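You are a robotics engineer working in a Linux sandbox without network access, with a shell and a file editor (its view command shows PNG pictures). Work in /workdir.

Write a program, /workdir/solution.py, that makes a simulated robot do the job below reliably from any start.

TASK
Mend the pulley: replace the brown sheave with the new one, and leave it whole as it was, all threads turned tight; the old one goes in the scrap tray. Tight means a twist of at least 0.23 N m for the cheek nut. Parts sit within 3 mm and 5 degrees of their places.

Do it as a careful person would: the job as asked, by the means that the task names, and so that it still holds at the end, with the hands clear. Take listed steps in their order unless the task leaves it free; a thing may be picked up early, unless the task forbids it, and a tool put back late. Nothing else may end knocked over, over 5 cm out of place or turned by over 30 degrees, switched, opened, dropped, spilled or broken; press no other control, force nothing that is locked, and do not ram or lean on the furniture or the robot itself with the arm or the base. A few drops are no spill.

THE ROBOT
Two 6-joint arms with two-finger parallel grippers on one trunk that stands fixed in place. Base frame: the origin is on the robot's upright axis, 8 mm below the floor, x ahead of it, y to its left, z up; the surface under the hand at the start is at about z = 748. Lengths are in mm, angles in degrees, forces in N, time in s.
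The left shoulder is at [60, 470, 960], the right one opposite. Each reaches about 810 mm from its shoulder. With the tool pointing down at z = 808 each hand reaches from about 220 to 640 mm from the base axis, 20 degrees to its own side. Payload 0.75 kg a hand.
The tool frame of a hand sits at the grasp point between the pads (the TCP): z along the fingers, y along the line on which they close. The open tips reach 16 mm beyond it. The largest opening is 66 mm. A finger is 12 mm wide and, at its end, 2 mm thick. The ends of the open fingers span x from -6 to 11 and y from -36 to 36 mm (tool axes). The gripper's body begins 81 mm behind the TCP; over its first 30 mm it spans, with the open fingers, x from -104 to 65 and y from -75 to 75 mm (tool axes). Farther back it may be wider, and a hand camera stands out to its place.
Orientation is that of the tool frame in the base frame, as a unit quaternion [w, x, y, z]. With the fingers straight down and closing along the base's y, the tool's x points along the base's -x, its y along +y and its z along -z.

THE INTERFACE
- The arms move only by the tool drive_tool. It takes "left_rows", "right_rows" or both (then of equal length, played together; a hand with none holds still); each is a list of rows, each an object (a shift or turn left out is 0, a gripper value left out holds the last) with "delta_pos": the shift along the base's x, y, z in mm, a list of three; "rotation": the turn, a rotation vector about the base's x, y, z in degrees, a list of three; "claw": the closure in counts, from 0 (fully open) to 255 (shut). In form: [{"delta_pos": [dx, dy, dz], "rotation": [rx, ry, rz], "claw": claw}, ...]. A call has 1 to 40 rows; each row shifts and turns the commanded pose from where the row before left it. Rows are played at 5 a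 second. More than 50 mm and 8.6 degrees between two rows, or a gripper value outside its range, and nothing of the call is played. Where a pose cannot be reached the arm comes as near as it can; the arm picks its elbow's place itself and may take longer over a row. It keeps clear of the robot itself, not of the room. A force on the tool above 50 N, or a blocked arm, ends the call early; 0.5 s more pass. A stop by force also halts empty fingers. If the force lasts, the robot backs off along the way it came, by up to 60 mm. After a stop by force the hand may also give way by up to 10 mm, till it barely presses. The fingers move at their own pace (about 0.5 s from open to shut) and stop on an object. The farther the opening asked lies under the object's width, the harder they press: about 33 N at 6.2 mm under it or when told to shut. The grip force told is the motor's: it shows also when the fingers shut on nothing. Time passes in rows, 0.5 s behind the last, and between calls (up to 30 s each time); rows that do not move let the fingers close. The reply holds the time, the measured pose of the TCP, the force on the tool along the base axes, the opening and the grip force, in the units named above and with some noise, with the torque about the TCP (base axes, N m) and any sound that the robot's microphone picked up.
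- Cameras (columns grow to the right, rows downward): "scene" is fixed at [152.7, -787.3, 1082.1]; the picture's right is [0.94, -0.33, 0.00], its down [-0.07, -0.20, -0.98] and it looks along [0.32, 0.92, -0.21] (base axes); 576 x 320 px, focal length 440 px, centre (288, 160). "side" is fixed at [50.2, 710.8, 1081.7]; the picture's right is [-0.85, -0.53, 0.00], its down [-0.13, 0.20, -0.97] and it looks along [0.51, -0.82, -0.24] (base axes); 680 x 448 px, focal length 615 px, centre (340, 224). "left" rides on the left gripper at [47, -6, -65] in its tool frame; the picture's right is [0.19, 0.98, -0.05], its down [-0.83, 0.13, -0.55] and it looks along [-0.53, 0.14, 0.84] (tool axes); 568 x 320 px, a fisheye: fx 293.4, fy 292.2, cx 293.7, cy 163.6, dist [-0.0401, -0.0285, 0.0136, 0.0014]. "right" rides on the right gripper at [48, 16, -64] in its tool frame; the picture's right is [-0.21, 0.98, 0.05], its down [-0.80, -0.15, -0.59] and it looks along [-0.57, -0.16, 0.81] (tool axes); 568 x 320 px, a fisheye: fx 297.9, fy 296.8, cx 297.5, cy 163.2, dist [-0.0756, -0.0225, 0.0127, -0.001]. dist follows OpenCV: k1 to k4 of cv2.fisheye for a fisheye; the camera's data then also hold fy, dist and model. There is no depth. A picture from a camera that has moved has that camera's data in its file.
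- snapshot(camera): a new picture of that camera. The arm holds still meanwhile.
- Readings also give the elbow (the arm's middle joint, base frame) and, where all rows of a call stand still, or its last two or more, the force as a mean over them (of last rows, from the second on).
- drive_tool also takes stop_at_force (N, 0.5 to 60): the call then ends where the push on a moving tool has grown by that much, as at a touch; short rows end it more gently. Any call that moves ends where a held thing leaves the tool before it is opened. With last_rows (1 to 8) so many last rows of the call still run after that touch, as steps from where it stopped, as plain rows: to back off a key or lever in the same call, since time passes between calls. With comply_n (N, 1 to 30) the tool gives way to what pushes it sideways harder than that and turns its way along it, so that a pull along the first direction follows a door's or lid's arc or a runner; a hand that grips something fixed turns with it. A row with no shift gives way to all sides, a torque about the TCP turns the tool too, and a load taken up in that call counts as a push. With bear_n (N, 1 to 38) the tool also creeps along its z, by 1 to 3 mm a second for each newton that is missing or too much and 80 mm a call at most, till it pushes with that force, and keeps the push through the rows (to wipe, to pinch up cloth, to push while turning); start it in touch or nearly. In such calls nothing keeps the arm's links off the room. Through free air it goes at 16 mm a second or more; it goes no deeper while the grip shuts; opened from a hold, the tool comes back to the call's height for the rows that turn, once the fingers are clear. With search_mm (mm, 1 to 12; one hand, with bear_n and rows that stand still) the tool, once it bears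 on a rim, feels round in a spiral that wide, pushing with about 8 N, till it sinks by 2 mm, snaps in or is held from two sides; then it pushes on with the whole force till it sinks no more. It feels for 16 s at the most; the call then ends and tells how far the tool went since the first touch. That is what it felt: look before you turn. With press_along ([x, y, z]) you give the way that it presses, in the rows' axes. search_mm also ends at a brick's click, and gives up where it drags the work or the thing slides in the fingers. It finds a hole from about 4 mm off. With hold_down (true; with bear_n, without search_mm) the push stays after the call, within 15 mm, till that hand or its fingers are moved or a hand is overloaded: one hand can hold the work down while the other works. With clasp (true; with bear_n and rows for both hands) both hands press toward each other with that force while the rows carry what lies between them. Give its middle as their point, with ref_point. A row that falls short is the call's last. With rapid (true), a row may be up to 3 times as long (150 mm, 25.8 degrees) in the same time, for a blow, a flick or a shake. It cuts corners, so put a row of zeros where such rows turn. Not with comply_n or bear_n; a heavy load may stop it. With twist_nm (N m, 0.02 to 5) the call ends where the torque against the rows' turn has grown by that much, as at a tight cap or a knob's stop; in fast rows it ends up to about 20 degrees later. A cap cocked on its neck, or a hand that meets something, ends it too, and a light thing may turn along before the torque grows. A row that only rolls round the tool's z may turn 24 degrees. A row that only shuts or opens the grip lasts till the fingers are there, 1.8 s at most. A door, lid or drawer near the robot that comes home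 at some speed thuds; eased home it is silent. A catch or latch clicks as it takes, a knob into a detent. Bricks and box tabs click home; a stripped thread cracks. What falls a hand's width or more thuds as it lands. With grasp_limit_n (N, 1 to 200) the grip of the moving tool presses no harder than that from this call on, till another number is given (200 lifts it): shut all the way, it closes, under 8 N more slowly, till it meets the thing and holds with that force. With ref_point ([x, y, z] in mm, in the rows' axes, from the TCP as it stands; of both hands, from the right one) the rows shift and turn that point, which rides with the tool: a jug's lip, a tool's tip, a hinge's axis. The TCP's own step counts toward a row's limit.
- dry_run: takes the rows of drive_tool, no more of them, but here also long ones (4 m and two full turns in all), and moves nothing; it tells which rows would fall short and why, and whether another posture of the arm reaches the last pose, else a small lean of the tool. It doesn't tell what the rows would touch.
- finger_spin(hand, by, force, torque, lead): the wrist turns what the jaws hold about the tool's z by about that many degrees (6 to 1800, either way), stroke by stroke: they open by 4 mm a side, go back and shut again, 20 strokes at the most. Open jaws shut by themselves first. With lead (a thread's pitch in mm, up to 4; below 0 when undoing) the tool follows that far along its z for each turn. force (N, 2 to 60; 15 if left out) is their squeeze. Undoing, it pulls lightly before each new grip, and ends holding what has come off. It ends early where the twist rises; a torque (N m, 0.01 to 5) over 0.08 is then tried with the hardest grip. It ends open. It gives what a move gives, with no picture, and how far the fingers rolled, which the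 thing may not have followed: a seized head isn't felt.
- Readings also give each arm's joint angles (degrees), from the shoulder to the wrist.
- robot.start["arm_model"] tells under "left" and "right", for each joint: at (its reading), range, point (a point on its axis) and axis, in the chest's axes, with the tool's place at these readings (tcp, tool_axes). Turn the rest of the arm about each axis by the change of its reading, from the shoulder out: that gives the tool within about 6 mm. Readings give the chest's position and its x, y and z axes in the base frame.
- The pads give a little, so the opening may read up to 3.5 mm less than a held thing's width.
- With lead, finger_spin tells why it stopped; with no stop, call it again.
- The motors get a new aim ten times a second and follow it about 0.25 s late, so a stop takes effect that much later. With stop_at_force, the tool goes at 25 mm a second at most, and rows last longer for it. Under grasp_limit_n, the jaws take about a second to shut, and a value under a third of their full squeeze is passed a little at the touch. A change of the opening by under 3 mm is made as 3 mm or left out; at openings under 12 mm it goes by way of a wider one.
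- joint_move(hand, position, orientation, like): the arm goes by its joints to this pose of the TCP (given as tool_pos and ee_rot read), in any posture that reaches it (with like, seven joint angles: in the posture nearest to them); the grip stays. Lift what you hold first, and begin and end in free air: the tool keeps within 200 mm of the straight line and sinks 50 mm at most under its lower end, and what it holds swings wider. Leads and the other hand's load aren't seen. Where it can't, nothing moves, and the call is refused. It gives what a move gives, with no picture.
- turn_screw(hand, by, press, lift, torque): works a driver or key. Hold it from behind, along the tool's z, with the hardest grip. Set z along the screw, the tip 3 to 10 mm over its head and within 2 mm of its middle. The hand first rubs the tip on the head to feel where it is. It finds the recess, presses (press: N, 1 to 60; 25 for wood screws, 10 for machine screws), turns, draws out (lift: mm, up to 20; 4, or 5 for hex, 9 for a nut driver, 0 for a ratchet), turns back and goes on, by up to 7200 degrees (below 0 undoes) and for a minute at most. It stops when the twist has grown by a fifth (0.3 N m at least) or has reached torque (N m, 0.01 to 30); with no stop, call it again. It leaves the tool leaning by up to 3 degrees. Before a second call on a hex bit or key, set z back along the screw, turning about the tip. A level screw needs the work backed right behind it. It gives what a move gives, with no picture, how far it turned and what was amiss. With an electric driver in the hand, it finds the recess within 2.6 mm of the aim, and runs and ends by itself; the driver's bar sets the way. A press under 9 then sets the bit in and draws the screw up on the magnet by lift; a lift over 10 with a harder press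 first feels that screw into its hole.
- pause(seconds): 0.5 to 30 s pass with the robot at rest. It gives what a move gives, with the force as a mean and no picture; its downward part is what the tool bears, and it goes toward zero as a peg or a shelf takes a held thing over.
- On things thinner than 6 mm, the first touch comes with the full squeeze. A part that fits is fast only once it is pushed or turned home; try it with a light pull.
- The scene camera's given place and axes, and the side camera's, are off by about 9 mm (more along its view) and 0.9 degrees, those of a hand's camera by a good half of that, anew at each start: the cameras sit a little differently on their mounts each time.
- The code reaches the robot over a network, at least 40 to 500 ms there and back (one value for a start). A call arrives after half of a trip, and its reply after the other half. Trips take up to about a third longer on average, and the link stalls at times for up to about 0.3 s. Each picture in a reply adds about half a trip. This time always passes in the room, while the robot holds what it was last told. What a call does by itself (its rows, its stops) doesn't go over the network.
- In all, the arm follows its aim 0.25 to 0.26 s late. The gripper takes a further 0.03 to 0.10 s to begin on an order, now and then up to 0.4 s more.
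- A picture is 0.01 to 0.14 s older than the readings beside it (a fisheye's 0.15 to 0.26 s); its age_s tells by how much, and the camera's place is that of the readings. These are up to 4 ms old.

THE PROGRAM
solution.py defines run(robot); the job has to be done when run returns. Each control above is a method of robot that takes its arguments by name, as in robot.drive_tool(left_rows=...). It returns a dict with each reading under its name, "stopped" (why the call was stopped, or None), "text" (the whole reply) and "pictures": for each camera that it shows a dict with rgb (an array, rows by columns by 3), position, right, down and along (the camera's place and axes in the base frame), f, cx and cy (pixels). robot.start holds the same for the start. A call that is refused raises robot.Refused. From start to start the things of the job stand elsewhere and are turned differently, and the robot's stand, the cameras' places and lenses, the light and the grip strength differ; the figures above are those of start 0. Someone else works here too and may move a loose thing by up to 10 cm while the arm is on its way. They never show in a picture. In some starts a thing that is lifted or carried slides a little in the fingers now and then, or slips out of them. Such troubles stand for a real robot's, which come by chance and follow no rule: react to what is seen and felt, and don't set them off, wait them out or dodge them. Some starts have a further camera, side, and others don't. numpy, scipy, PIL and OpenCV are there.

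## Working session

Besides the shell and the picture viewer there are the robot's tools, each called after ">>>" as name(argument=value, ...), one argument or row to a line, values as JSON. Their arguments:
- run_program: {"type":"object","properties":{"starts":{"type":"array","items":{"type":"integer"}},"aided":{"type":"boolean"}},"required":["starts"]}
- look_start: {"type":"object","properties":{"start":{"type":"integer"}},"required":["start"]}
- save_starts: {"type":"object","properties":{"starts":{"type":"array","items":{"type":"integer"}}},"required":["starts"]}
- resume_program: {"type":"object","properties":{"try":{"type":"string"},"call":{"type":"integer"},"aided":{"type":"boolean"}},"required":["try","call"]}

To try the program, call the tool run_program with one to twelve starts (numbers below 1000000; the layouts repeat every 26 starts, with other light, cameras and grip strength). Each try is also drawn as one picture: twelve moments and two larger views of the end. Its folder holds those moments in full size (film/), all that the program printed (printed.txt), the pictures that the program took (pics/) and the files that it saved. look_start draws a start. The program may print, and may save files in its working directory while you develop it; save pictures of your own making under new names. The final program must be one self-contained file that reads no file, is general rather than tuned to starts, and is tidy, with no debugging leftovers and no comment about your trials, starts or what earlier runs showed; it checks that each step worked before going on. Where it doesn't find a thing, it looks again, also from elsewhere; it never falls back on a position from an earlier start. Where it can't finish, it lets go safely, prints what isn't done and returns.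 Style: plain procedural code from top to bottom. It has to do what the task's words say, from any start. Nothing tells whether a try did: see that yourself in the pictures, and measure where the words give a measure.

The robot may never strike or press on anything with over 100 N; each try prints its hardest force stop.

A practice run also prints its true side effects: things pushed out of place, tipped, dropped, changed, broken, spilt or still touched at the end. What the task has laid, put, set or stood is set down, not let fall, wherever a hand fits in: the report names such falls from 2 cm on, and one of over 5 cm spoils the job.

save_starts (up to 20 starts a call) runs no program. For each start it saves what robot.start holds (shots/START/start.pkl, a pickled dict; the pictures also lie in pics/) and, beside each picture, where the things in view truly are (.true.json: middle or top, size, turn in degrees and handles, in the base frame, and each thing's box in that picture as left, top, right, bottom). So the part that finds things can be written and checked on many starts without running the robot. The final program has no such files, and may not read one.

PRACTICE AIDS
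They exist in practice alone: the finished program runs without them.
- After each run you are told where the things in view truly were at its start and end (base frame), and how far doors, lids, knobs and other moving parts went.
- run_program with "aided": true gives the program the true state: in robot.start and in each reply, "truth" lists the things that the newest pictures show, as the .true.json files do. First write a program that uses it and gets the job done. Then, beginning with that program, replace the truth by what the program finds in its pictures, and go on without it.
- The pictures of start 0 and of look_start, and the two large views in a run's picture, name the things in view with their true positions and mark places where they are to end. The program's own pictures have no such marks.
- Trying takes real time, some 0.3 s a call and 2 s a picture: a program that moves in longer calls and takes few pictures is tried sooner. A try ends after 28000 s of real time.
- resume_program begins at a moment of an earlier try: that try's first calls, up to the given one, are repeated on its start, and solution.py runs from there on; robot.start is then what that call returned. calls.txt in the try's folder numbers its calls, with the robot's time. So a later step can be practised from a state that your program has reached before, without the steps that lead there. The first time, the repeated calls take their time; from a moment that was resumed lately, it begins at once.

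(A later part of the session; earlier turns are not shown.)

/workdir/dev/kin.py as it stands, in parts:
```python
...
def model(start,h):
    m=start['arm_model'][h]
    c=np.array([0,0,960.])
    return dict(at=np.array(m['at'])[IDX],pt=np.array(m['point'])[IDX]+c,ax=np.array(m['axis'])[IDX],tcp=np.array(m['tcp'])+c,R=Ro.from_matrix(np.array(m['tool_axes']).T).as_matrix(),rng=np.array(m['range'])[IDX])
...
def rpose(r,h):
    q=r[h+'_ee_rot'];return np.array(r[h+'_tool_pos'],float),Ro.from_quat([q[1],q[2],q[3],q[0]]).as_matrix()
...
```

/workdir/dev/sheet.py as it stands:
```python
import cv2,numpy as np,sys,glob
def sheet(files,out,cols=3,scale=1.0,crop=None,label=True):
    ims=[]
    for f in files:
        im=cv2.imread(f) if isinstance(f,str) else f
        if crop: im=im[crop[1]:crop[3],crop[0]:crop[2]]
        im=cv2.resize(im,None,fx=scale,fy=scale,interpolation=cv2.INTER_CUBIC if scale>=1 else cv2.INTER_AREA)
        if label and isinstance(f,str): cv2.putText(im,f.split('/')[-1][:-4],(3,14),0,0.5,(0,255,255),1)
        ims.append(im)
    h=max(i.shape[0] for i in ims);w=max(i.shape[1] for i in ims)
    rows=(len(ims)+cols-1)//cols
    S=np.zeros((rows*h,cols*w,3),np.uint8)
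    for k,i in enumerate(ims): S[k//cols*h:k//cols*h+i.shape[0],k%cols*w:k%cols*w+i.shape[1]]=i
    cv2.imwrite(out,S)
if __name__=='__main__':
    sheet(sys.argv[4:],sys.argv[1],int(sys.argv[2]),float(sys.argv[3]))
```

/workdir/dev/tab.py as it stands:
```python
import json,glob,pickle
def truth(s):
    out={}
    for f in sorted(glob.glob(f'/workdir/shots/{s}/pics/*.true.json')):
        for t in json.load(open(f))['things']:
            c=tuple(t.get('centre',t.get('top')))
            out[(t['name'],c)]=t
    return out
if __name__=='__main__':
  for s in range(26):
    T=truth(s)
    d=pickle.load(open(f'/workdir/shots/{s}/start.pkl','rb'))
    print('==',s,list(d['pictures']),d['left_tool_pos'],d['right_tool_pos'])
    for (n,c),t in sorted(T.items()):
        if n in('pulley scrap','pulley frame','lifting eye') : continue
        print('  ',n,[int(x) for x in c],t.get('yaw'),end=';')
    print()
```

>>> run_program(
  starts=[0,1,17],
  aided=true,
)

```text
start 0: the program ran to its end; ended at 127 s after 102 calls; force stops 0; side effects: none; picture: runs/005_start0/film.png
truly, at the start (base frame, mm): new sheave middle [366.0, 234.0, 767.0], turned 169.0 degrees; divider disc middle [479.0, 71.0, 801.0], turned -90.0 degrees; black sheave middle [479.0, 71.0, 815.0], turned -90.0 degrees; lifting eye middle [479.0, -38.0, 801.0], turned -90.0 degrees; upper cheek middle [479.0, 39.0, 833.0], turned -90.0 degrees; cheek nut middle [479.0, 71.0, 834.0], turned -90.0 degrees; cheek nut middle [479.0, -9.0, 834.0], turned -90.0 degrees; brown sheave middle [479.0, 71.0, 787.0], turned -90.0 degrees; pulley scrap top [551.0, -238.0, 761.0], turned -89.0 degrees; pulley frame middle [479.0, 39.0, 807.0], turned -90.0 degrees; pulley spanner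 middle [441.0, -246.0, 769.0], turned -81.0 degrees; pulley jig middle [479.0, 22.0, 762.0], turned -90.0 degrees; pulley parts board middle [510.0, -236.0, 757.0], turned -81.0 degrees; pulley parts board middle [480.0, 322.0, 756.0], turned -88.0 degrees; scrap tray middle [551.0, -238.0, 772.0], turned -89.0 degrees
truly, at the end (base frame, mm): new sheave middle [366.0, 234.0, 767.0], turned 169.0 degrees; divider disc middle [479.0, 71.0, 801.0], turned -90.0 degrees; black sheave middle [479.0, 71.0, 815.0], turned -90.0 degrees; lifting eye middle [479.0, -38.0, 801.0], turned -90.0 degrees; upper cheek middle [479.0, 39.0, 833.0], turned -90.0 degrees; cheek nut middle [479.0, 71.0, 834.0], turned -90.0 degrees; cheek nut middle [479.0, -9.0, 834.0], turned -90.0 degrees; brown sheave middle [479.0, 71.0, 787.0], turned -90.0 degrees; pulley scrap top [551.0, -238.0, 761.0], turned -89.0 degrees; pulley frame middle [479.0, 39.0, 807.0], turned -90.0 degrees; pulley jig middle [479.0, 22.0, 762.0], turned -90.0 degrees; pulley spanner middle [441.0, -246.0, 769.0], turned -81.0 degrees; pulley parts board middle [510.0, -236.0, 757.0], turned -81.0 degrees; scrap tray middle [551.0, -238.0, 772.0], turned -89.0 degrees; pulley parts board middle [480.0, 322.0, 756.0], turned -88.0 degrees; leaflet middle [784.0, 47.0, 880.0], turned -88.0 degrees
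43]}
 cmd [-37.8 -29.   32.9] [-8.4  6.9 31. ] 0  moved [-40.8 -27.3   8.5] [-9.8  9.  31.2] at [411.3 -20.1 928.9] F [-1.3, 0.6, -8.3] dt 2.6  {'left_mean force': [10.21, -7.4, 1.39], 'right_mean force': [-0.87, -0.19, -8.27]}
 cmd [32.3 33.4 11.7] [ 14.3 -33.1  26. ] 0  moved [33.9 34.9 14.5] [ 15.7 -32.   27.3] at [445.2  14.8 943.4] F [14.4, 18.6, -1.0] dt 2.7  {'left_mean force': [10.04, -7.1, 1.41], 'right_mean force': [14.08, 19.26, -0.89]}
 cmd [ 13.3  10.3 -13.4] [-17.3   0.5  27.8] 0  moved [13.1  9.5  7.4] [-15.1   0.   28. ] at [458.3  24.3 950.8] F [-20.5, -20.9, -4.8] dt 2.5  {'left_mean force': [10.41, -7.17, 1.06], 'right_mean force': [-19.04, -20.16, -4.78]}
 cmd [  6.3 -25.2   0.8] [ -6.5 -21.9  23.4] 0  moved [  6.6 -24.9 -21.3] [ -7.1 -19.6  24.1] at [464.9  -0.6 929.5] F [17.8, 20.4, -0.1] dt 2.5  {'left_mean force': [10.09, -7.29, 1.44], 'right_mean force': [17.96, 19.73, -0.24]}
 cmd [-1.8  0.9 -2.5] [-4.  -9.7 28.9] 0  moved [-2.2  1.6  0.3] [-2.9 -9.1 29.5] at [462.7   1.  929.8] F [6.1, 8.3, -3.9] dt 2.4  {'left_mean force': [10.02, -7.34, 1.33], 'right_mean force': [10.08, 12.11, -2.56]}
 cmd [-14.4  11.5  21.9] [ 10.2  -0.5 -32.4] 0  moved [-11.4  11.1  20.8] [  8.9  -2.  -32.7] at [451.3  12.1 950.6] F [14.4, 20.5, -0.2] dt 2.5  {'left_mean force': [10.63, -7.39, 1.32], 'right_mean force': [13.85, 18.44, -0.88]}
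 cmd [  3.6 -11.2   1.6] [ 10.   44.3 -48.1] 0  moved [  2.1 -10.5  24. ] [ 10.3  41.9 -49.3] at [453.4   1.6 974.6] F [-13.7, -14.8, -4.4] dt 3.3  {'left_mean force': [9.98, -6.91, 1.72], 'right_mean force': [-20.41, -22.5, -7.35]}
 cmd [  6.8   1.2 -75. ] [  9.9  15.3 -56.4] 0  moved [  5.2  -0.8 -94.6] [  7.5  15.  -57.3] at [458.6   0.8 880. ] F [19.3, 19.3, 0.1] dt 3.1  {'left_mean force': [10.33, -7.5, 1.47], 'right_mean force': [17.98, 19.41, 0.43]}
 cmd [  3.3 -11.9  19.8] [-1.  -6.5 -1.7] 60  moved [  3.9 -12.1  16. ] [-1.2 -6.1 -1.4] at [462.5 -11.3 896. ] F [19.8, 21.8, -0.2] dt 1.7  {'left_mean force': [10.2, -6.97, 1.02], 'right_mean force': [19.05, 21.08, -0.9]}
 cmd [-7.9 -9.6 27.1] [-3.7  8.3  1. ] 120  moved [-8.6 -7.2 50.5] [-2.3  6.9  0.9] at [453.9 -18.5 946.5] F [-20.4, -22.1, -6.0] dt 2.0  {'left_mean force': [10.03, -7.24, 1.12], 'right_mean force': [-18.1, -19.45, -4.8]}
 cmd [-21.2  25.4 -17.8] [ 10.7 -10.5  -0.5] 180  moved [-19.8  23.4 -38.6] [ 9.  -9.3 -0.5] at [434.1   4.9 907.9] F [17.1, 18.4, -0.7] dt 1.9  {'left_mean force': [10.23, -6.8, 0.91], 'right_mean force': [15.55, 18.75, -2.07]}

start 1: the program ran to its end; ended at 121 s after 102 calls; force stops 0; side effects: none; picture: runs/005_start1/film.png
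truly, at the start (base frame, mm): new sheave middle [322.0, 237.0, 766.0], turned -140.0 degrees; divider disc middle [441.0, 37.0, 800.0], turned -71.0 degrees; black sheave middle [441.0, 37.0, 814.0], turned -71.0 degrees; lifting eye middle [477.0, -67.0, 800.0], turned -71.0 degrees; upper cheek middle [452.0, 6.0, 832.0], turned -71.0 degrees; cheek nut middle [441.0, 37.0, 833.0], turned -71.0 degrees; cheek nut middle [467.0, -39.0, 833.0], turned -71.0 degrees; brown sheave middle [441.0, 37.0, 786.0], turned -71.0 degrees; pulley scrap top [462.0, -272.0, 760.0], turned 20.0 degrees; pulley frame middle [452.0, 6.0, 806.0], turned -71.0 degrees; pulley spanner middle [360.0, -306.0, 768.0], turned -84.0 degrees; scrap tray middle [462.0, -272.0, 771.0], turned 20.0 degrees; pulley jig middle [458.0, -10.0, 761.0], turned -71.0 degrees; pulley parts board middle [430.0, -299.0, 756.0], turned -84.0 degrees; pulley parts board middle [438.0, 251.0, 755.0], turned -87.0 degrees; leaflet middle [734.0, 39.0, 879.0], turned -87.0 degrees
truly, at the end (base frame, mm): new sheave middle [322.0, 237.0, 766.0], turned -140.0 degrees; divider disc middle [441.0, 37.0, 800.0], turned -71.0 degrees; black sheave middle [441.0, 37.0, 814.0], turned -71.0 degrees; lifting eye middle [477.0, -67.0, 800.0], turned -71.0 degrees; upper cheek middle [452.0, 6.0, 832.0], turned -71.0 degrees; cheek nut middle [441.0, 37.0, 833.0], turned -71.0 degrees; cheek nut middle [467.0, -39.0, 833.0], turned -71.0 degrees; brown sheave middle [441.0, 37.0, 786.0], turned -71.0 degrees; pulley scrap top [462.0, -272.0, 760.0], turned 20.0 degrees; pulley frame middle [452.0, 6.0, 806.0], turned -71.0 degrees; pulley jig middle [458.0, -10.0, 761.0], turned -71.0 degrees; pulley parts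 board middle [438.0, 251.0, 755.0], turned -87.0 degrees; leaflet middle [734.0, 39.0, 879.0], turned -87.0 degrees; scrap tray middle [462.0, -272.0, 771.0], turned 20.0 degrees; green work t-shirt middle [454.0, 524.0, 788.0], its own corners (two of the hem, then the upper outer ends) [[318.0, 569.0, 748.0], [454.0, 542.0, 748.0], [368.0, 448.0, 749.0], [385.0, 603.0, 748.0]], the middle of its top edge [593.0, 514.0, 756.0], 13% lying open; pulley parts board middle [430.0, -299.0, 756.0], turned -84.0 degrees
3.22, -3.28]}
 cmd [-39.3 -30.9  37.3] [ 1.7  3.9 31.2] 0  moved [-36.6 -26.8  33.7] [ 2.   5.  31.4] at [390.  -50.7 948.7] F [16.0, 20.4, 0.6] dt 2.2  {'left_mean force': [11.97, -8.35, 2.08], 'right_mean force': [16.22, 20.5, 1.16]}
 cmd [26.6 31.  -9.1] [  7.3 -23.6  27.4] 0  moved [ 26.   28.6 -12.7] [  7.6 -22.3  28.3] at [416.  -22.1 936. ] F [15.6, 19.5, 0.3] dt 2.5  {'left_mean force': [12.0, -8.35, 2.26], 'right_mean force': [15.64, 19.04, 0.13]}
 cmd [15.5 14.2 -7. ] [-11.7   5.6  29.9] 0  moved [12.5 14.8 10.7] [-9.9  5.4 29.8] at [428.5  -7.3 946.7] F [-22.2, -24.1, -6.9] dt 2.4  {'left_mean force': [11.88, -8.17, 2.01], 'right_mean force': [-20.02, -22.03, -6.22]}
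 cmd [ 34.5   4.2 -26.1] [ -2.8 -17.   27.5] 0  moved [ 34.8   3.4 -25.8] [ -2.4 -16.3  27.7] at [463.3  -3.9 920.9] F [8.3, 10.1, 5.3] dt 2.4  {'left_mean force': [12.21, -8.64, 1.64], 'right_mean force': [8.15, 9.81, 5.38]}
 cmd [ -1.8   2.1 -24.9] [-1.3 -3.4 30.3] 0  moved [ -1.8   2.1 -24. ] [-1.  -3.2 30.7] at [461.5  -1.8 896.9] F [-12.9, -12.2, 0.4] dt 2.2  {'left_mean force': [11.97, -8.56, 2.0], 'right_mean force': [-9.82, -9.44, 0.84]}
 cmd [-40.2 -18.7  53.8] [  6.3  -5.9 -32.9] 0  moved [-38.8 -20.5  34.7] [  4.2  -5.4 -32.8] at [422.7 -22.3 931.6] F [13.6, 19.0, -0.2] dt 2.4  {'left_mean force': [11.85, -8.5, 2.09], 'right_mean force': [14.67, 18.95, 0.06]}
 cmd [ 5.2 -9.8 19.6] [  2.3  32.7 -55.8] 0  moved [ 3.1 -7.4 39.1] [  2.   29.9 -56.1] at [425.8 -29.7 970.7] F [-24.4, -25.0, -9.3] dt 3.2  {'left_mean force': [12.35, -8.23, 2.31], 'right_mean force': [-22.55, -24.77, -8.94]}
 cmd [  7.4  -0.5 -72.1] [  2.2   5.5 -59.6] 0  moved [  6.1  -4.2 -93.2] [ -0.1   5.3 -59.8] at [431.9 -33.9 877.5] F [11.6, 14.1, -1.9] dt 3.0  {'left_mean force': [11.55, -8.03, 1.91], 'right_mean force': [18.91, 21.38, -0.83]}
 cmd [  3.  -10.2  21.3] [-1.4 -6.9 -0.7] 60  moved [  6.1 -10.5  22.4] [-1.4 -7.1 -0.7] at [438.  -44.4 899.9] F [20.8, 22.7, 1.0] dt 1.7  {'left_mean force': [12.05, -8.26, 1.77], 'right_mean force': [20.2, 22.07, 0.72]}
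 cmd [-10.4  -9.4  22.2] [-2.6  8.1  0.4] 120  moved [-12.3  -7.2  41.6] [-1.1  6.6 -0. ] at [425.7 -51.6 941.5] F [-19.6, -20.3, -6.9] dt 1.8  {'left_mean force': [11.97, -7.92, 1.94], 'right_mean force': [-18.21, -19.54, -5.61]}
 cmd [  5.4  56.4 -43.8] [ 8.9 -9.2  0.3] 180  moved [  5.8  55.2 -37.4] [ 9.1 -9.4  0.4] at [431.5   3.6 904.1] F [1.9, 1.4, 5.0] dt 2.0  {'left_mean force': [12.1, -8.48, 2.19], 'right_mean force': [3.59, 3.94, 5.81]}

start 17: the program ran to its end; ended at 142 s after 102 calls; force stops 0; side effects: none; picture: runs/005_start17/film.png
truly, at the start (base frame, mm): new sheave middle [331.0, 116.0, 761.0], turned 87.0 degrees; divider disc middle [420.0, -10.0, 795.0], turned -93.0 degrees; black sheave middle [420.0, -10.0, 809.0], turned -93.0 degrees; lifting eye middle [415.0, -119.0, 795.0], turned -93.0 degrees; upper cheek middle [419.0, -42.0, 827.0], turned -93.0 degrees; cheek nut middle [420.0, -10.0, 829.0], turned 82.0 degrees; cheek nut middle [416.0, -90.0, 831.0], turned -164.0 degrees; brown sheave middle [420.0, -10.0, 781.0], turned -93.0 degrees; pulley scrap top [481.0, -342.0, 755.0], turned 147.0 degrees; pulley frame middle [419.0, -42.0, 801.0], turned -93.0 degrees; pulley parts board middle [438.0, 202.0, 750.0], turned -94.0 degrees; pulley jig middle [418.0, -59.0, 756.0], turned -93.0 degrees; pulley spanner middle [350.0, -345.0, 764.0], turned -90.0 degrees; pulley parts board middle [420.0, -344.0, 751.0], turned -90.0 degrees; scrap tray middle [481.0, -342.0, 766.0], turned 147.0 degrees; green work t-shirt middle [434.0, 482.0, 783.0], its own corners (two of the hem, then the upper outer ends) [[299.0, 528.0, 744.0], [434.0, 500.0, 743.0], [347.0, 407.0, 745.0], [366.0, 562.0, 743.0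]], the middle of its top edge [573.0, 471.0, 751.0], 13% lying open
truly, at the end (base frame, mm): new sheave middle [331.0, 116.0, 761.0], turned 87.0 degrees; divider disc middle [420.0, -10.0, 795.0], turned -93.0 degrees; black sheave middle [420.0, -10.0, 809.0], turned -93.0 degrees; lifting eye middle [415.0, -119.0, 795.0], turned -93.0 degrees; upper cheek middle [419.0, -42.0, 827.0], turned -93.0 degrees; cheek nut middle [420.0, -10.0, 829.0], turned 82.0 degrees; cheek nut middle [416.0, -90.0, 831.0], turned -164.0 degrees; brown sheave middle [420.0, -10.0, 781.0], turned -93.0 degrees; pulley frame middle [419.0, -42.0, 801.0], turned -93.0 degrees; pulley jig middle [418.0, -59.0, 756.0], turned -93.0 degrees; pulley parts board middle [438.0, 202.0, 750.0], turned -94.0 degrees; green work t-shirt middle [434.0, 482.0, 783.0], its own corners (two of the hem, then the upper outer ends) [[299.0, 528.0, 744.0], [434.0, 500.0, 743.0], [347.0, 407.0, 745.0], [366.0, 562.0, 743.0]], the middle of its top edge [573.0, 471.0, 751.0], 13% lying open; leaflet middle [711.0, -107.0, 875.0], turned -88.0 degrees; pulley parts board middle [420.0, -344.0, 751.0], turned -90.0 degrees; scrap tray middle [481.0, -342.0, 766.0], turned 147.0 degrees; pulley spanner middle [350.0, -345.0, 764.0], turned -90.0 degrees
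 17.3, -0.16]}
 cmd [-35.5 -29.7  42.7] [ 6.2  2.1 30.1] 0  moved [-33.8 -27.1  47.8] [ 7.3  2.9 30.1] at [355.4 -99.6 952.4] F [9.4, 12.1, -1.6] dt 2.7  {'left_mean force': [8.51, -6.11, -0.08], 'right_mean force': [10.53, 12.92, -0.13]}
 cmd [ 53.7  62.9 -47.8] [ -2.9 -11.   29. ] 0  moved [ 49.9  59.5 -37.3] [ -1.4 -10.9  29.1] at [405.3 -40.1 915.1] F [-10.5, -13.2, -0.4] dt 2.7  {'left_mean force': [8.95, -6.59, 0.24], 'right_mean force': [-10.53, -13.83, -0.82]}
 cmd [ -6.9 -15.6   8.9] [-4.4  7.4 30.4] 0  moved [ -5.5 -13.    8.6] [-3.8  7.7 30.5] at [399.8 -53.1 923.7] F [-10.6, -11.2, -1.1] dt 2.7  {'left_mean force': [8.71, -5.94, 0.23], 'right_mean force': [-12.62, -13.67, -2.05]}
 cmd [30.1  1.9 -8.1] [-2.6 -7.6 29.8] 0  moved [30.3  0.7 -7.5] [-2.3 -7.  29.7] at [430.1 -52.4 916.2] F [-14.9, -16.8, -2.4] dt 2.6  {'left_mean force': [8.9, -6.49, 0.24], 'right_mean force': [-16.1, -18.22, -4.23]}
 cmd [ -1.7   2.5 -25.2] [ 4.3  3.5 30.2] 0  moved [ -1.2   3.4 -24.6] [ 4.7  3.5 30.2] at [428.9 -49.  891.6] F [-10.2, -10.2, 0.8] dt 2.6  {'left_mean force': [8.9, -6.24, 0.28], 'right_mean force': [-8.8, -8.07, 1.16]}
 cmd [-15.2  11.4  24.1] [  0.2 -12.9 -31.1] 0  moved [-14.9   9.3   3.6] [ -2.  -12.5 -30.6] at [414.  -39.7 895.2] F [14.0, 17.7, -0.1] dt 3.0  {'left_mean force': [8.67, -6.57, 0.02], 'right_mean force': [14.59, 18.36, -0.28]}
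 cmd [-19.5 -40.2  51. ] [  5.4  17.4 -59.6] 0  moved [-18.4 -35.7  54.5] [  4.1  14.7 -60. ] at [395.6 -75.4 949.7] F [15.0, 17.9, 0.7] dt 3.5  {'left_mean force': [8.93, -6.33, 0.18], 'right_mean force': [15.07, 17.21, 0.6]}
 cmd [  4.2  -2.6 -56.1] [ -1.1   2.1 -59.6] 0  moved [  4.6  -6.1 -47.1] [ -2.    0.1 -59.9] at [400.2 -81.5 902.6] F [9.8, 10.3, 2.3] dt 3.4  {'left_mean force': [8.59, -6.37, 0.35], 'right_mean force': [10.06, 10.21, 2.53]}
 cmd [  1.3 -10.4  -8.8] [ 0.3 -6.6 -0.1] 60  moved [  0.6 -10.8 -16.5] [-0.4 -6.   0.1] at [400.8 -92.3 886.1] F [14.4, 14.7, -0.8] dt 2.1  {'left_mean force': [8.49, -6.5, 0.42], 'right_mean force': [13.58, 14.12, -1.68]}
 cmd [-6.7 -9.3 31. ] [-0.3  6.   0.1] 120  moved [-8.5 -8.4 29.5] [-0.4  6.1 -0. ] at [ 392.3 -100.7  915.6] F [-1.3, -1.4, -8.5] dt 2.3  {'left_mean force': [8.59, -6.38, 0.12], 'right_mean force': [-1.01, -0.59, -7.71]}
 cmd [  5.8  57.7 -22.9] [ 1.2 -3.   0. ] 180  moved [ 5.5 55.2 -5.6] [ 2.6 -4.  -0.1] at [397.8 -45.5 910. ] F [-11.4, -15.8, -0.9] dt 2.4  {'left_mean force': [8.63, -6.3, 0.16], 'right_mean force': [-10.78, -14.17, -0.85]}
```

```bash
cd /workdir
ls runs/005_start1/pics/*png | sed -n '5~5p' > /tmp/l; ls runs/005_start17/pics/*png | sed -n '7~8p' >> /tmp/l; python3 dev/sheet.py view/a.png 3 1 $(head -15 /tmp/l)
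```

```text
(no output)
```

View /workdir/view/a.png

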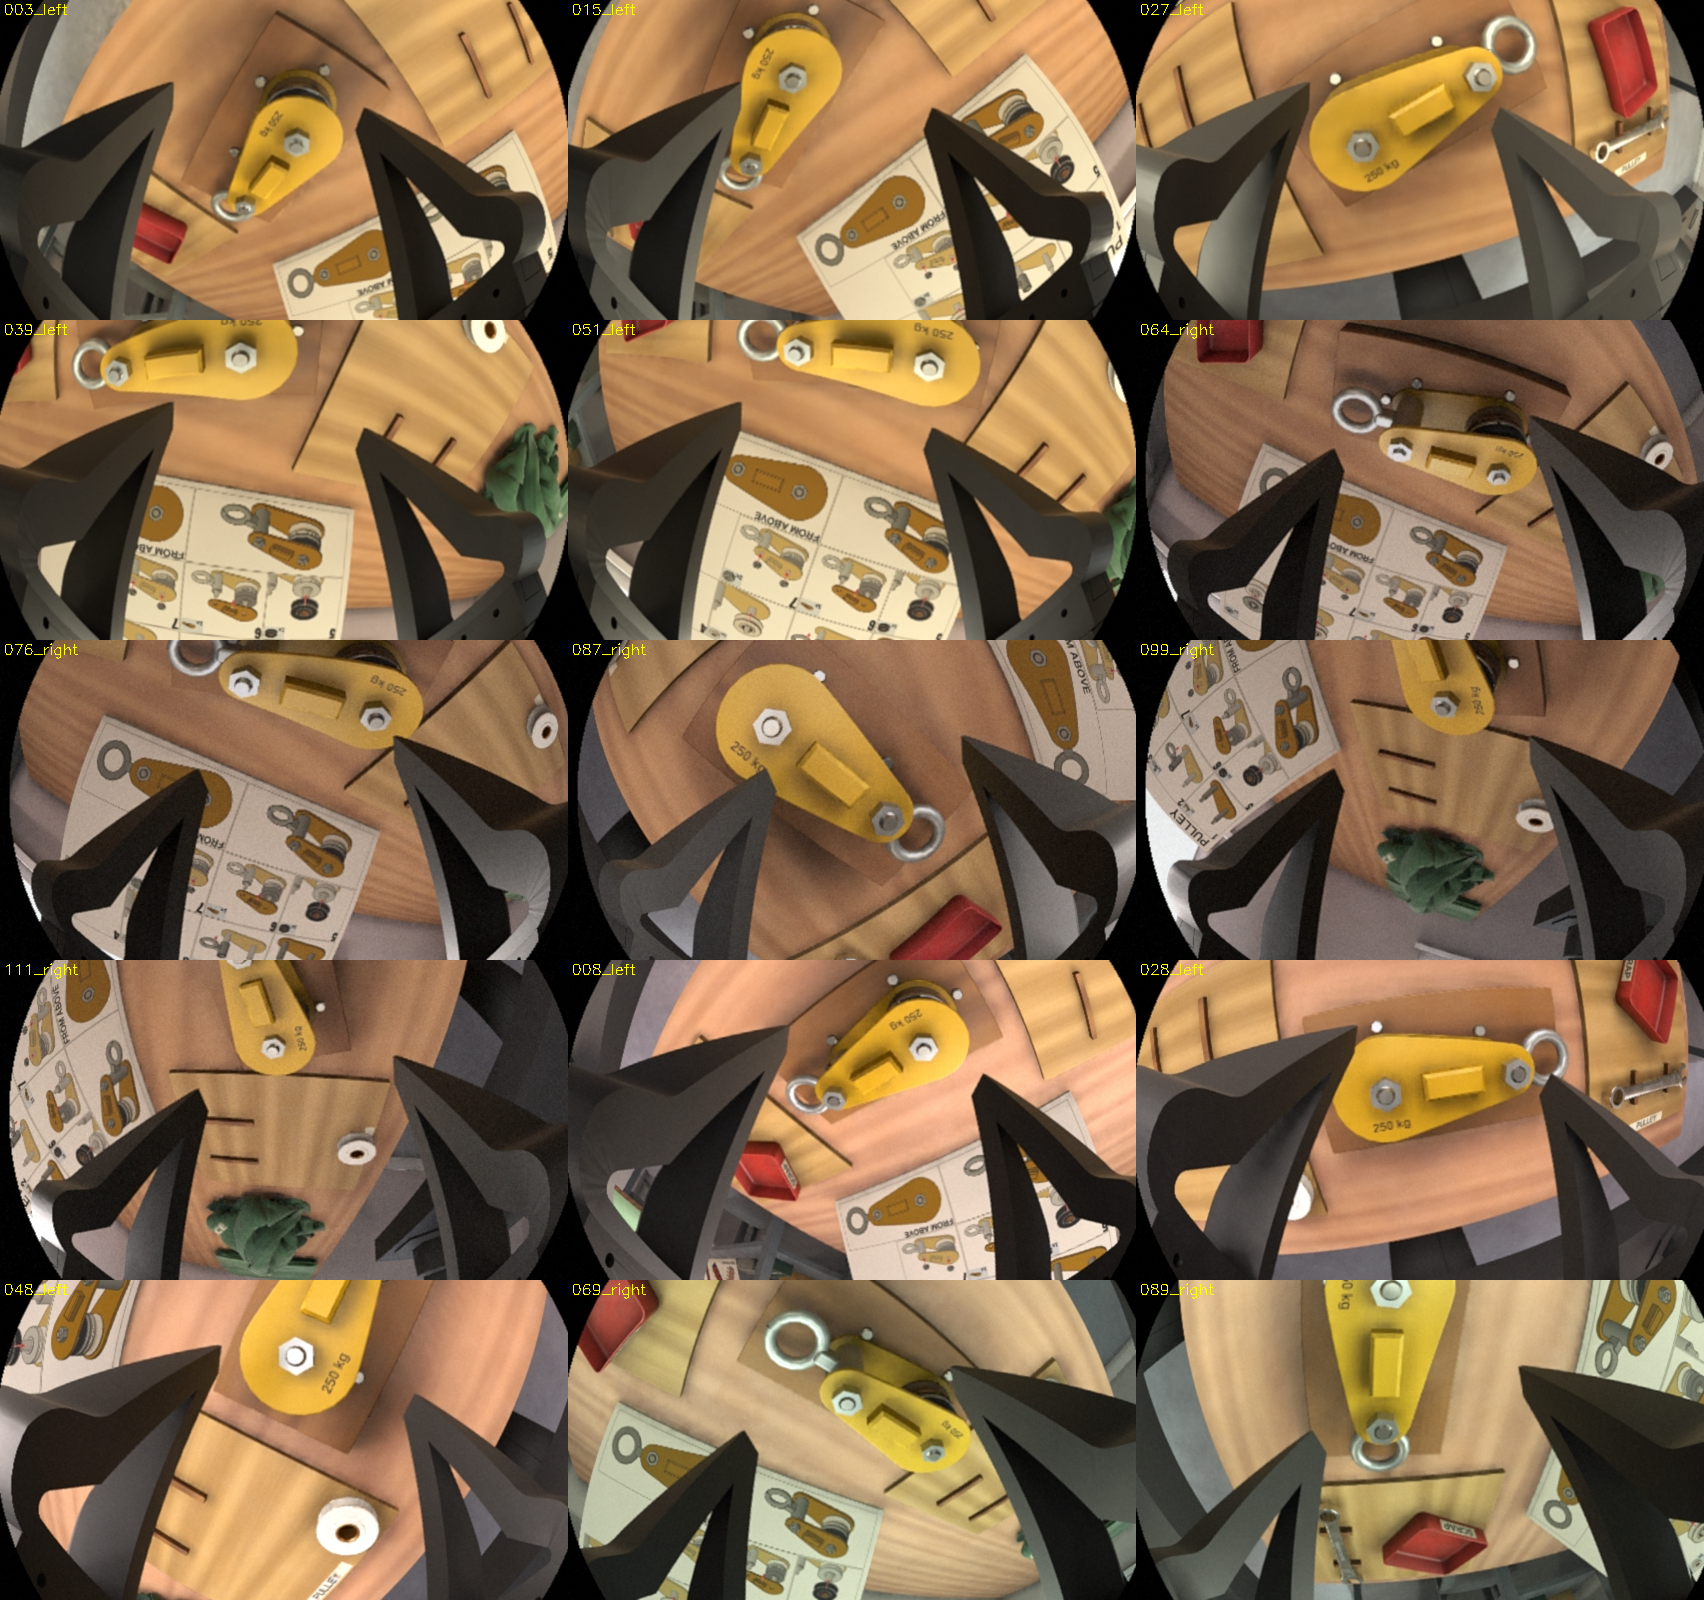

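```bash
cd /workdir && cat > dev/cam.py <<'E'
import numpy as np,cv2,pickle
from kin import *
def camframe(p):
    R=np.array([p['right'],p['down'],p['along']]).T
    return Ro.from_matrix(R).as_matrix(),np.array(p['position'],float)
def proj(p,X):
    X=np.asarray(X,float)
    r=np.hypot(X[...,0],X[...,1])+1e-9
    th=np.arctan2(r,X[...,2]);k=p['dist'];t2=th*th
    d=th*(1+t2*(k[0]+t2*(k[1]+t2*(k[2]+t2*k[3]))))/r
    return np.stack([p['cx']+p['f']*d*X[...,0],p['cy']+p['fy']*d*X[...,1]],-1)
def rays(p,uv):
    uv=np.asarray(uv,float)
    x=(uv[...,0]-p['cx'])/p['f'];y=(uv[...,1]-p['cy'])/p['fy'];d=np.hypot(x,y)+1e-9;th=d.copy();k=p['dist']
    for i in range(12):
        t2=th*th;th=d/(1+t2*(k[0]+t2*(k[1]+t2*(k[2]+t2*k[3]))))
    return np.stack([np.sin(th)*x/d,np.sin(th)*y/d,np.cos(th)],-1)
def mount(start,h):
    m=model(start,h);p,_=rpose(start,h)
    Rt=np.array(start['chest axes']).T@m['R']
    Rc,c=camframe(start['pictures'][h])
    return Rt.T@Rc,Rt.T@(c-p)
def start(s): return pickle.load(open(f'/workdir/shots/{s}/start.pkl','rb'))
E
cd dev; python3 - <<'E'
from cam import *
from sheet import sheet
ims=[]
for s in range(26):
    d=start(s)
    for h in ('left','right'):
        R,t=mount(d,h);p=d['pictures'][h]
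        if s<8: print(s,h,t.round(1),R[:,2].round(2),p['f'],p['cx'],p['cy'],p['dist'],p['age_s'],d[h+'_opening'])
        if s in(0,1,3,9) :
          for y in (-33,33):
            u=proj(p,(np.array([0,y,5])-t)@R).astype(int)
            im=p['rgb'][u[1]-40:u[1]+40,u[0]-35:u[0]+35,::-1]
            im=(255*(im/255.)**0.6).astype(np.uint8)
            im=cv2.resize(im,None,fx=5,fy=5,interpolation=cv2.INTER_CUBIC)
            for X in ([0,y,16],[3,y,16],[-3,y,16],[0,y,0],[6,y,0],[-6,y,0]):
                v=(proj(p,(np.array(X)-t)@R)-u+[35,40]+.5)*5
                cv2.circle(im,tuple(v.astype(int)),2,(0,0,255),-1)
            ims.append(im)
sheet(ims[:12],'../view/a.png',4)
E
```

```text
0 left [ 46.8  -7.1 -65.3] [-0.53  0.14  0.84] 293.4 293.7 163.6 [-0.0401 -0.0285  0.0136  0.0014] 0.23 66.1
0 right [ 48.6  16.9 -63.9] [-0.56 -0.16  0.81] 297.9 297.5 163.2 [-0.0756 -0.0225  0.0127 -0.001 ] 0.23 66.1
1 left [ 49.3 -15.9 -67.4] [-0.62  0.21  0.76] 294.8 280.4 164.4 [-0.0787 -0.033   0.0134 -0.0002] 0.162 65.9
1 right [ 51.8  20.5 -67.7] [-0.59 -0.18  0.79] 298.0 293.8 153.6 [-0.0916 -0.0308  0.0108 -0.0019] 0.205 65.9
2 left [ 48.4 -16.7 -69.1] [-0.62  0.14  0.77] 278.7 293.3 155.3 [-0.0779 -0.0139  0.0142  0.0005] 0.212 66.0
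2 right [ 44.9  18.5 -66.5] [-0.53 -0.15  0.83] 300.3 285.2 152.1 [-0.0945 -0.0275  0.0131 -0.001 ] 0.203 66.0
3 left [ 49.3 -16.8 -65.2] [-0.54  0.08  0.84] 299.1 281.0 150.9 [-0.0598 -0.0183  0.0112 -0.0012] 0.227 66.0
3 right [ 46.   15.3 -64.6] [-0.61 -0.12  0.78] 281.3 293.6 164.3 [-0.0585 -0.0137  0.0115  0.0008] 0.243 66.0
4 left [ 51.6 -12.5 -68.6] [-0.56  0.09  0.82] 279.4 283.6 160.4 [-0.0505 -0.0211  0.0117 -0.0004] 0.234 65.9
4 right [ 50.6   9.5 -66.7] [-0.53 -0.11  0.84] 288.2 288.5 163.8 [-0.0948 -0.0128  0.0142  0.0002] 0.2 65.9
5 left [ 52.2 -17.1 -64.8] [-0.52  0.21  0.83] 300.8 277.5 162.2 [-0.0822 -0.0094  0.0123  0.0004] 0.216 66.0
5 right [ 47.5  19.5 -65.4] [-0.65 -0.13  0.75] 282.4 267.5 169.6 [-0.0389 -0.0286  0.0143  0.0001] 0.239 66.0
6 left [ 49.1  -8.5 -66.5] [-0.6   0.09  0.8 ] 280.9 291.7 169.6 [-0.0699 -0.0137  0.0165 -0.0005] 0.206 66.0
6 right [ 50.1   8.6 -68.8] [-0.53 -0.17  0.83] 293.9 279.0 166.7 [-0.0545 -0.0088  0.0099 -0.0004] 0.246 66.0
7 left [ 46.4 -16.5 -64. ] [-0.54  0.09  0.83] 272.7 286.1 169.6 [-0.0445 -0.0152  0.0128  0.0003] 0.222 66.0
7 right [ 50.7  16.3 -64.4] [-0.58 -0.16  0.79] 282.8 277.8 164.0 [-0.0317 -0.013   0.0148 -0.0003] 0.174 66.0
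```

View /workdir/view/a.png

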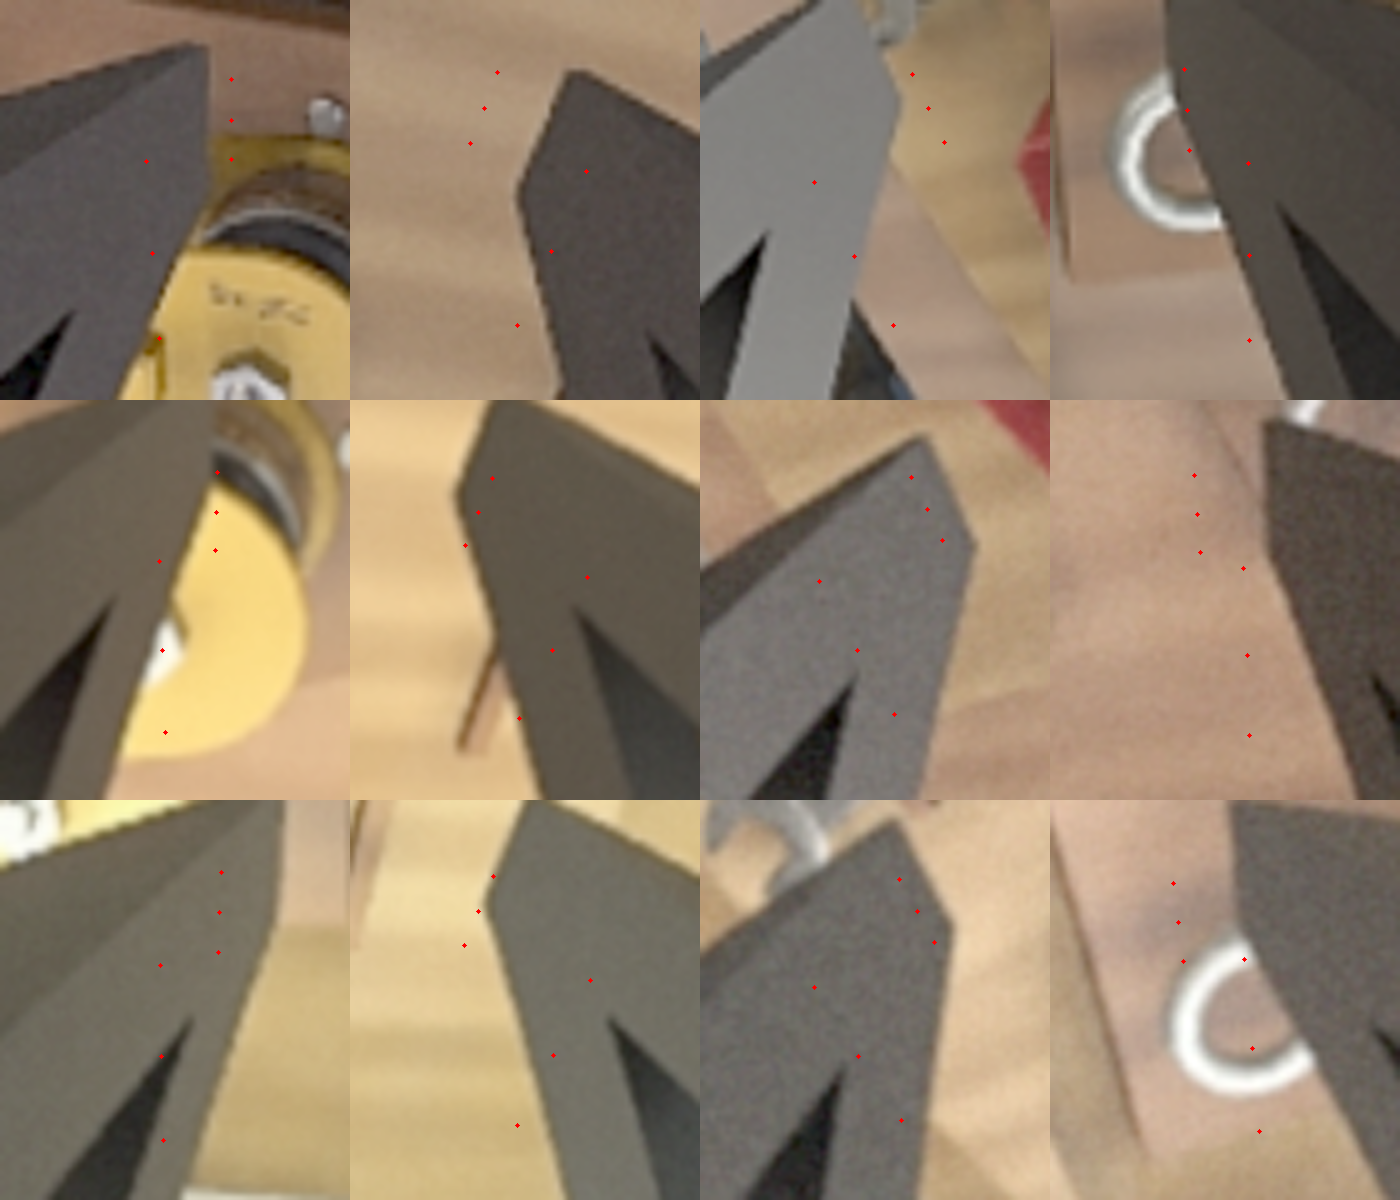

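```bash
cd /workdir/dev && cat > fit0.py <<'E'
from cam import *
from scipy.optimize import least_squares
def cheek_outline(step=3.0,R1=33,R2=18,L=80):
    a=np.arccos((R1-R2)/L)
    P=[];N=[]
    for c,r,t0,t1 in((0,R1,a,2*np.pi-a),(L,R2,-a,a)):
        t=np.linspace(t0,t1,int(r*(t1-t0)/step))
        n=np.c_[np.cos(t),np.sin(t),0*t];P.append(n*r+[c,0,0]);N.append(n)
    for s in(1,-1):
        n=np.array([np.cos(a),s*np.sin(a),0]);t=np.linspace(0,1,int(78/step))[1:-1,None]
        P.append(n*R1*(1-t)+(n*R2+[L,0,0])*t);N.append(n+0*t)
    return np.vstack(P),np.vstack(N)
def sample(img,uv):
    sh=uv.shape[:-1];uv=uv.reshape(-1,uv.shape[-2],2).astype(np.float32)
    o=cv2.remap(img,uv[...,0],uv[...,1],cv2.INTER_LINEAR,borderMode=cv2.BORDER_REPLICATE)
    return o.reshape(sh+img.shape[2:])
def yellow(p):
    a=p['rgb'].astype(np.float32);return (a[...,0]+a[...,1])/2-a[...,2]
def fit_cheek(p,R,t):
    # R,t : object in camera
    P,N=cheek_outline();Y=cv2.GaussianBlur(yellow(p),(0,0),0.7)
    V=p['rgb'].max(2).astype(np.float32)
    best=None
    def inside(uv,m=2): return (uv[...,0]>m)&(uv[...,0]<567-m)&(uv[...,1]>m)&(uv[...,1]<319-m)
    g=np.arange(-27,28,1.5);D=np.stack(np.meshgrid(g,g,np.arange(-18,19,6)),-1).reshape(-1,1,3)
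    ui=proj(p,(P[::2]-2*N[::2]+D)@R.T+t);uo=proj(p,(P[::2]+2*N[::2]+D)@R.T+t)
    sc=(np.clip(sample(Y,ui)-sample(Y,uo),-30,30)*inside(ui)*inside(uo)).sum(1)
    t=t+R@D[sc.argmax(),0]
    T=np.cross([0,0,1],N)
    for reach in(8,6,4,3,2,2):
        uv=proj(p,P@R.T+t);d=proj(p,(P+.1*T)@R.T+t)-uv;d/=np.linalg.norm(d,axis=1)[:,None]
        n=np.c_[-d[:,1],d[:,0]];n*=np.sign(((proj(p,(P+.1*N)@R.T+t)-uv)*n).sum(1))[:,None]
        s=np.arange(-reach-1,reach+1.01,.25)
        pr=sum(sample(Y,uv[:,None]+k*d[:,None]+n[:,None]*s[None,:,None]) for k in(-1,0,1))/3
        gr=pr[:,:-4]-pr[:,4:];gr=(gr[:,:-4]+gr[:,1:-3]+gr[:,2:-2]+gr[:,3:-1]+gr[:,4:])/5;s=s[4:-4]
        k=gr.argmax(1);st=gr.max(1)
        ok=(k>0)&(k<len(s)-1)&(st>4)&inside(uv,5)&(sample(Y,(uv-4*n)[None])[0]>50)&(sample(Y,(uv+4*n)[None])[0]>12)
        q=uv+n*s[k][:,None]
        def res(x):
            return ((proj(p,(P[ok]-[32,0,0])@(R@rv(x[:3])).T+R@[32,0,0]+t+x[3:])-q[ok])*n[ok]).sum(1)
        o=least_squares(lambda x:np.r_[res(x),x[:3]*.03,x[3:]*.01],np.zeros(6),loss='cauchy',f_scale=max(.3,reach/6))
        R2=R@rv(o.x[:3]);t=t+o.x[3:]+(R-R2)@[32,0,0];R=R2
    r=res(np.zeros(6))
    return R,t,P[ok],q[ok],n[ok],r
def draw(p,pts,sc=2):
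    im=cv2.resize(p['rgb'][...,::-1],None,fx=sc,fy=sc,interpolation=cv2.INTER_CUBIC)
    for uv,col in pts:
        for u in np.reshape(uv,(-1,2)):
            cv2.circle(im,tuple(((u+.5)*sc-.5).round().astype(int)),1,col,-1)
    return im
if __name__=='__main__':
  import sys
  out={};ims=[]
  for run in sys.argv[1:]:
    L=pickle.load(open(f'../runs/{run}/log.pkl','rb'))
    tr=L[0][2]['truth'];b=[t for t in tr if t['name']=='brown sheave'][0]
    Rw=rv([0,0,b['yaw']]);tw=np.array(b['centre'])+[0,0,43]
    for n,kw,r in L:
        if n!='snapshot': last=r;continue
        h=kw['camera'];p=r['pictures'][h];Rc,c=camframe(p)
        R,t,P,q,nn,res=fit_cheek(p,Rc.T@Rw,Rc.T@(tw-c))
        Rt=Rw@R.T;ct=tw-Rt@t
        out.setdefault((run,h),[]).append(dict(p=p,r=last,R=R,t=t,P=P,q=q,n=nn,res=res,Rw=Rw,tw=tw,start={k:v for k,v in L[0][2].items()}))
        if run.endswith('t1'): print(h,rq(last,h).round(0),len(q),np.median(abs(res)).round(2),'dR',lg(Rt@Rc.T).round(1),'dc',(ct-c).round(1))
        ims.append(draw(p,[(proj(p,cheek_outline()[0]@R.T+t),(255,0,0)),(q,(0,0,255))]))
  pickle.dump(out,open('fits.pkl','wb'))
  from sheet import sheet
  sheet([ims[i] for i in(0,22,55,75)],'../view/a.png',2,crop=(200,0,950,560))
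E
python3 fit0.py 005_start0 005_start1 005_start17 | sed 's/  */ /g'
```

```text
left [47. 33. 66. 10. 80. -5.] 86 0.13 dR [-0.3 1.1 -2.2] dc [5.2 4.3 5.5]
left [51. 35. 64. 1. 77. 1.] 87 0.07 dR [ 0.9 3.4 -1.1] dc [ 8. 1. 13.5]
left [49. 40. 52. 6. 85. -2.] 96 0.13 dR [ 0.1 1. -2. ] dc [4.3 4. 6.2]
left [53. 44. 50. -7. 72. 5.] 59 0.06 dR [ 2. 3.3 -0.9] dc [ 7.9 -0.4 11.1]
left [44. 44. 48. 10. 81. -7.] 77 0.04 dR [ 0.4 0.7 -2. ] dc [3.4 3.1 6.6]
left [50. 41. 51. -6. 86. 0.] 90 0.07 dR [ 0.8 1.8 -1.7] dc [4.8 2.3 8.2]
left [ 47. 40. 56. 8. 68. -35.] 57 0.02 dR [ 2. -8.5 -1.6] dc [-36.3 25.8 17.9]
left [ 51. 40. 48. -0. 72. -58.] 38 0.04 dR [ 3.3 -3.4 -2. ] dc [-11.1 -7.1 7.6]
left [ 50. 41. 52. -4. 78. -89.] 89 0.03 dR [ 0.6 0.9 -2. ] dc [2. 0.2 5.4]
left [ 46. 45. 49. 8. 72. -126.] 91 0.21 dR [ 0.8 -0.5 -2.1] dc [-1.7 -1.6 6.1]
left [ 51. 46. 47. -8. 71. -146.] 102 0.02 dR [ 2. -0.5 -2. ] dc [-4.5 -3.9 4.7]
left [ 53. 46. 51. -12. 69. -112.] 89 0.2 dR [-0.4 -0.5 -1. ] dc [-4. 4.5 2.9]
left [ 52. 46. 42. -8. 88. -58.] 92 0.03 dR [ 0.7 0.9 -1.9] dc [2. 0.5 5.9]
left [49. 29. 69. -3. 82. -0.] 87 0.11 dR [ 0.2 2.1 -1.6] dc [5.7 3.7 9.2]
left [48. 43. 48. 2. 88. 28.] 76 0.03 dR [ 2.5 0.4 -0.8] dc [-0.3 -3.8 5.7]
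left [50. 42. 51. -6. 82. 61.] 74 0.02 dR [ 1.8 2.8 -1. ] dc [ 4.5 -0.8 9.1]
left [50. 44. 48. 5. 80. 90.] 102 0.02 dR [ 0.2 0.7 -2. ] dc [-0.6 5. 4.6]
left [ 53. 45. 49. -4. 70. 124.] 94 0.2 dR [ 0.6 0.2 -1.7] dc [-3.3 4.4 3.1]
left [ 50. 45. 60. -3. 58. 151.] 71 0.21 dR [ 0.5 1.4 -1.8] dc [0.1 3. 2.6]
left [ 48. 43. 55. 10. 64. 114.] 100 0.03 dR [ 0.6 1.1 -1.9] dc [0.9 2.9 3.7]
left [51. 39. 57. -3. 63. 62.] 69 0.01 dR [-0.1 0.2 -2.3] dc [-0.6 9.5 3.4]
left [49. 39. 60. 7. 64. -4.] 65 0.02 dR [ 0.8 2.1 -1.5] dc [6.7 2.7 9. ]
left [50. 40. 57. -1. 73. 0.] 74 0.07 dR [ 0.9 0.7 -1.7] dc [2.1 3. 6.5]
left [51. 34. 63. -1. 81. 1.] 85 0.03 dR [-0.5 0.7 -2.4] dc [4.1 6.5 2.4]
left [52. 42. 54. -4. 71. 4.] 59 0.03 dR [ 1.5 3.9 -1.1] dc [ 9.3 0.9 11.8]
right [54. 28. 74. -6. 70. 6.] 75 0.25 dR [ 2.3 1.7 -2.2] dc [ 4.9 -0.6 1.5]
right [49. 30. 70. -0. 72. -2.] 65 0.13 dR [ 1.4 2. -3.2] dc [4.3 3. 2.4]
right [51. 45. 46. 0. 77. 1.] 89 0.22 dR [ 0.6 0.6 -4. ] dc [-2.6 6.8 1.6]
right [50. 43. 57. 7. 77. -2.] 69 0.1 dR [ 0.6 -0.7 -3.9] dc [-3.7 8.2 -4.3]
right [49. 40. 59. 9. 66. -6.] 82 0.23 dR [ 0.4 1.4 -3.9] dc [-1. 6.5 3. ]
right [52. 42. 53. -8. 73. 4.] 84 0.25 dR [ 2.2 1.4 -2.5] dc [1.7 1.1 1.4]
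right [50. 36. 59. -1. 80. 29.] 71 0.17 dR [ 0.6 0.7 -3.6] dc [-1.3 6.4 2.5]
right [ 55. 43. 48. -12. 80. 67.] 62 0.04 dR [ 5.2 2.7 -0.8] dc [ 3.8 -11.8 6.8]
right [50. 44. 52. 2. 72. 89.] 74 0.19 dR [ 2.8 0.1 -3. ] dc [-4.7 -0.6 2.5]
right [ 52. 44. 51. -7. 66. 124.] 81 0.02 dR [ 4. -3. -2.7] dc [-14.2 -2.3 1.9]
right [ 53. 46. 52. -13. 63. 158.] 92 0.02 dR [ 3.4 -0.4 -2.8] dc [-5.5 0.6 3.2]
right [ 51. 44. 57. 3. 58. 119.] 92 0.03 dR [ 3.1 -1.1 -3. ] dc [-8. -0.2 2.8]
right [48. 44. 54. 4. 67. 56.] 65 0.04 dR [ 3.8 2.1 -2.1] dc [ 1.2 -5.4 2.7]
right [52. 44. 50. -4. 79. 2.] 77 0.24 dR [ 1.6 1.4 -3.1] dc [1.4 2.2 2. ]
right [ 50. 34. 62. 5. 79. -32.] 87 0.21 dR [ 0. 1.1 -3.8] dc [-0.7 6.9 4.3]
right [ 52. 29. 75. -0. 51. -60.] 56 0.02 dR [ 0.9 0.2 -3.4] dc [-4. 7.8 2.9]
right [ 49. 45. 43. 8. 81. -93.] 52 0.02 dR [-0.2 0. -3.3] dc [-3.1 7.4 4.3]
right [ 49. 46. 47. 1. 69. -122.] 88 0.04 dR [ 1.5 -0.4 -3.3] dc [-4.9 4.7 2.3]
right [ 47. 48. 48. 9. 68. -157.] 87 0.23 dR [ 2. -0.6 -3.7] dc [-6.2 1.9 2.8]
right [ 54. 31. 73. -9. 52. -112.] 84 0.07 dR [ 1.8 -0.6 -3. ] dc [-6.1 5.5 3.1]
right [ 48. 49. 31. 5. 97. -62.] 79 0.1 dR [-0.6 0. -3.7] dc [-3.7 8.4 3.7]
right [48. 47. 52. 4. 76. -4.] 48 0.1 dR [ 3.5 2.3 -1.3] dc [ 7.8 -4.3 -3.8]
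right [49. 41. 58. -2. 72. -1.] 63 0.2 dR [ 1.2 0.6 -3.6] dc [-1.6 4.1 1.7]
right [48. 42. 49. 2. 86. -2.] 75 0.24 dR [ 1.4 0.9 -3. ] dc [0.7 1.2 0.1]
right [52. 43. 55. 0. 65. 1.] 83 0.23 dR [ 1.8 1.5 -2.8] dc [0.5 2.4 2. ]
```

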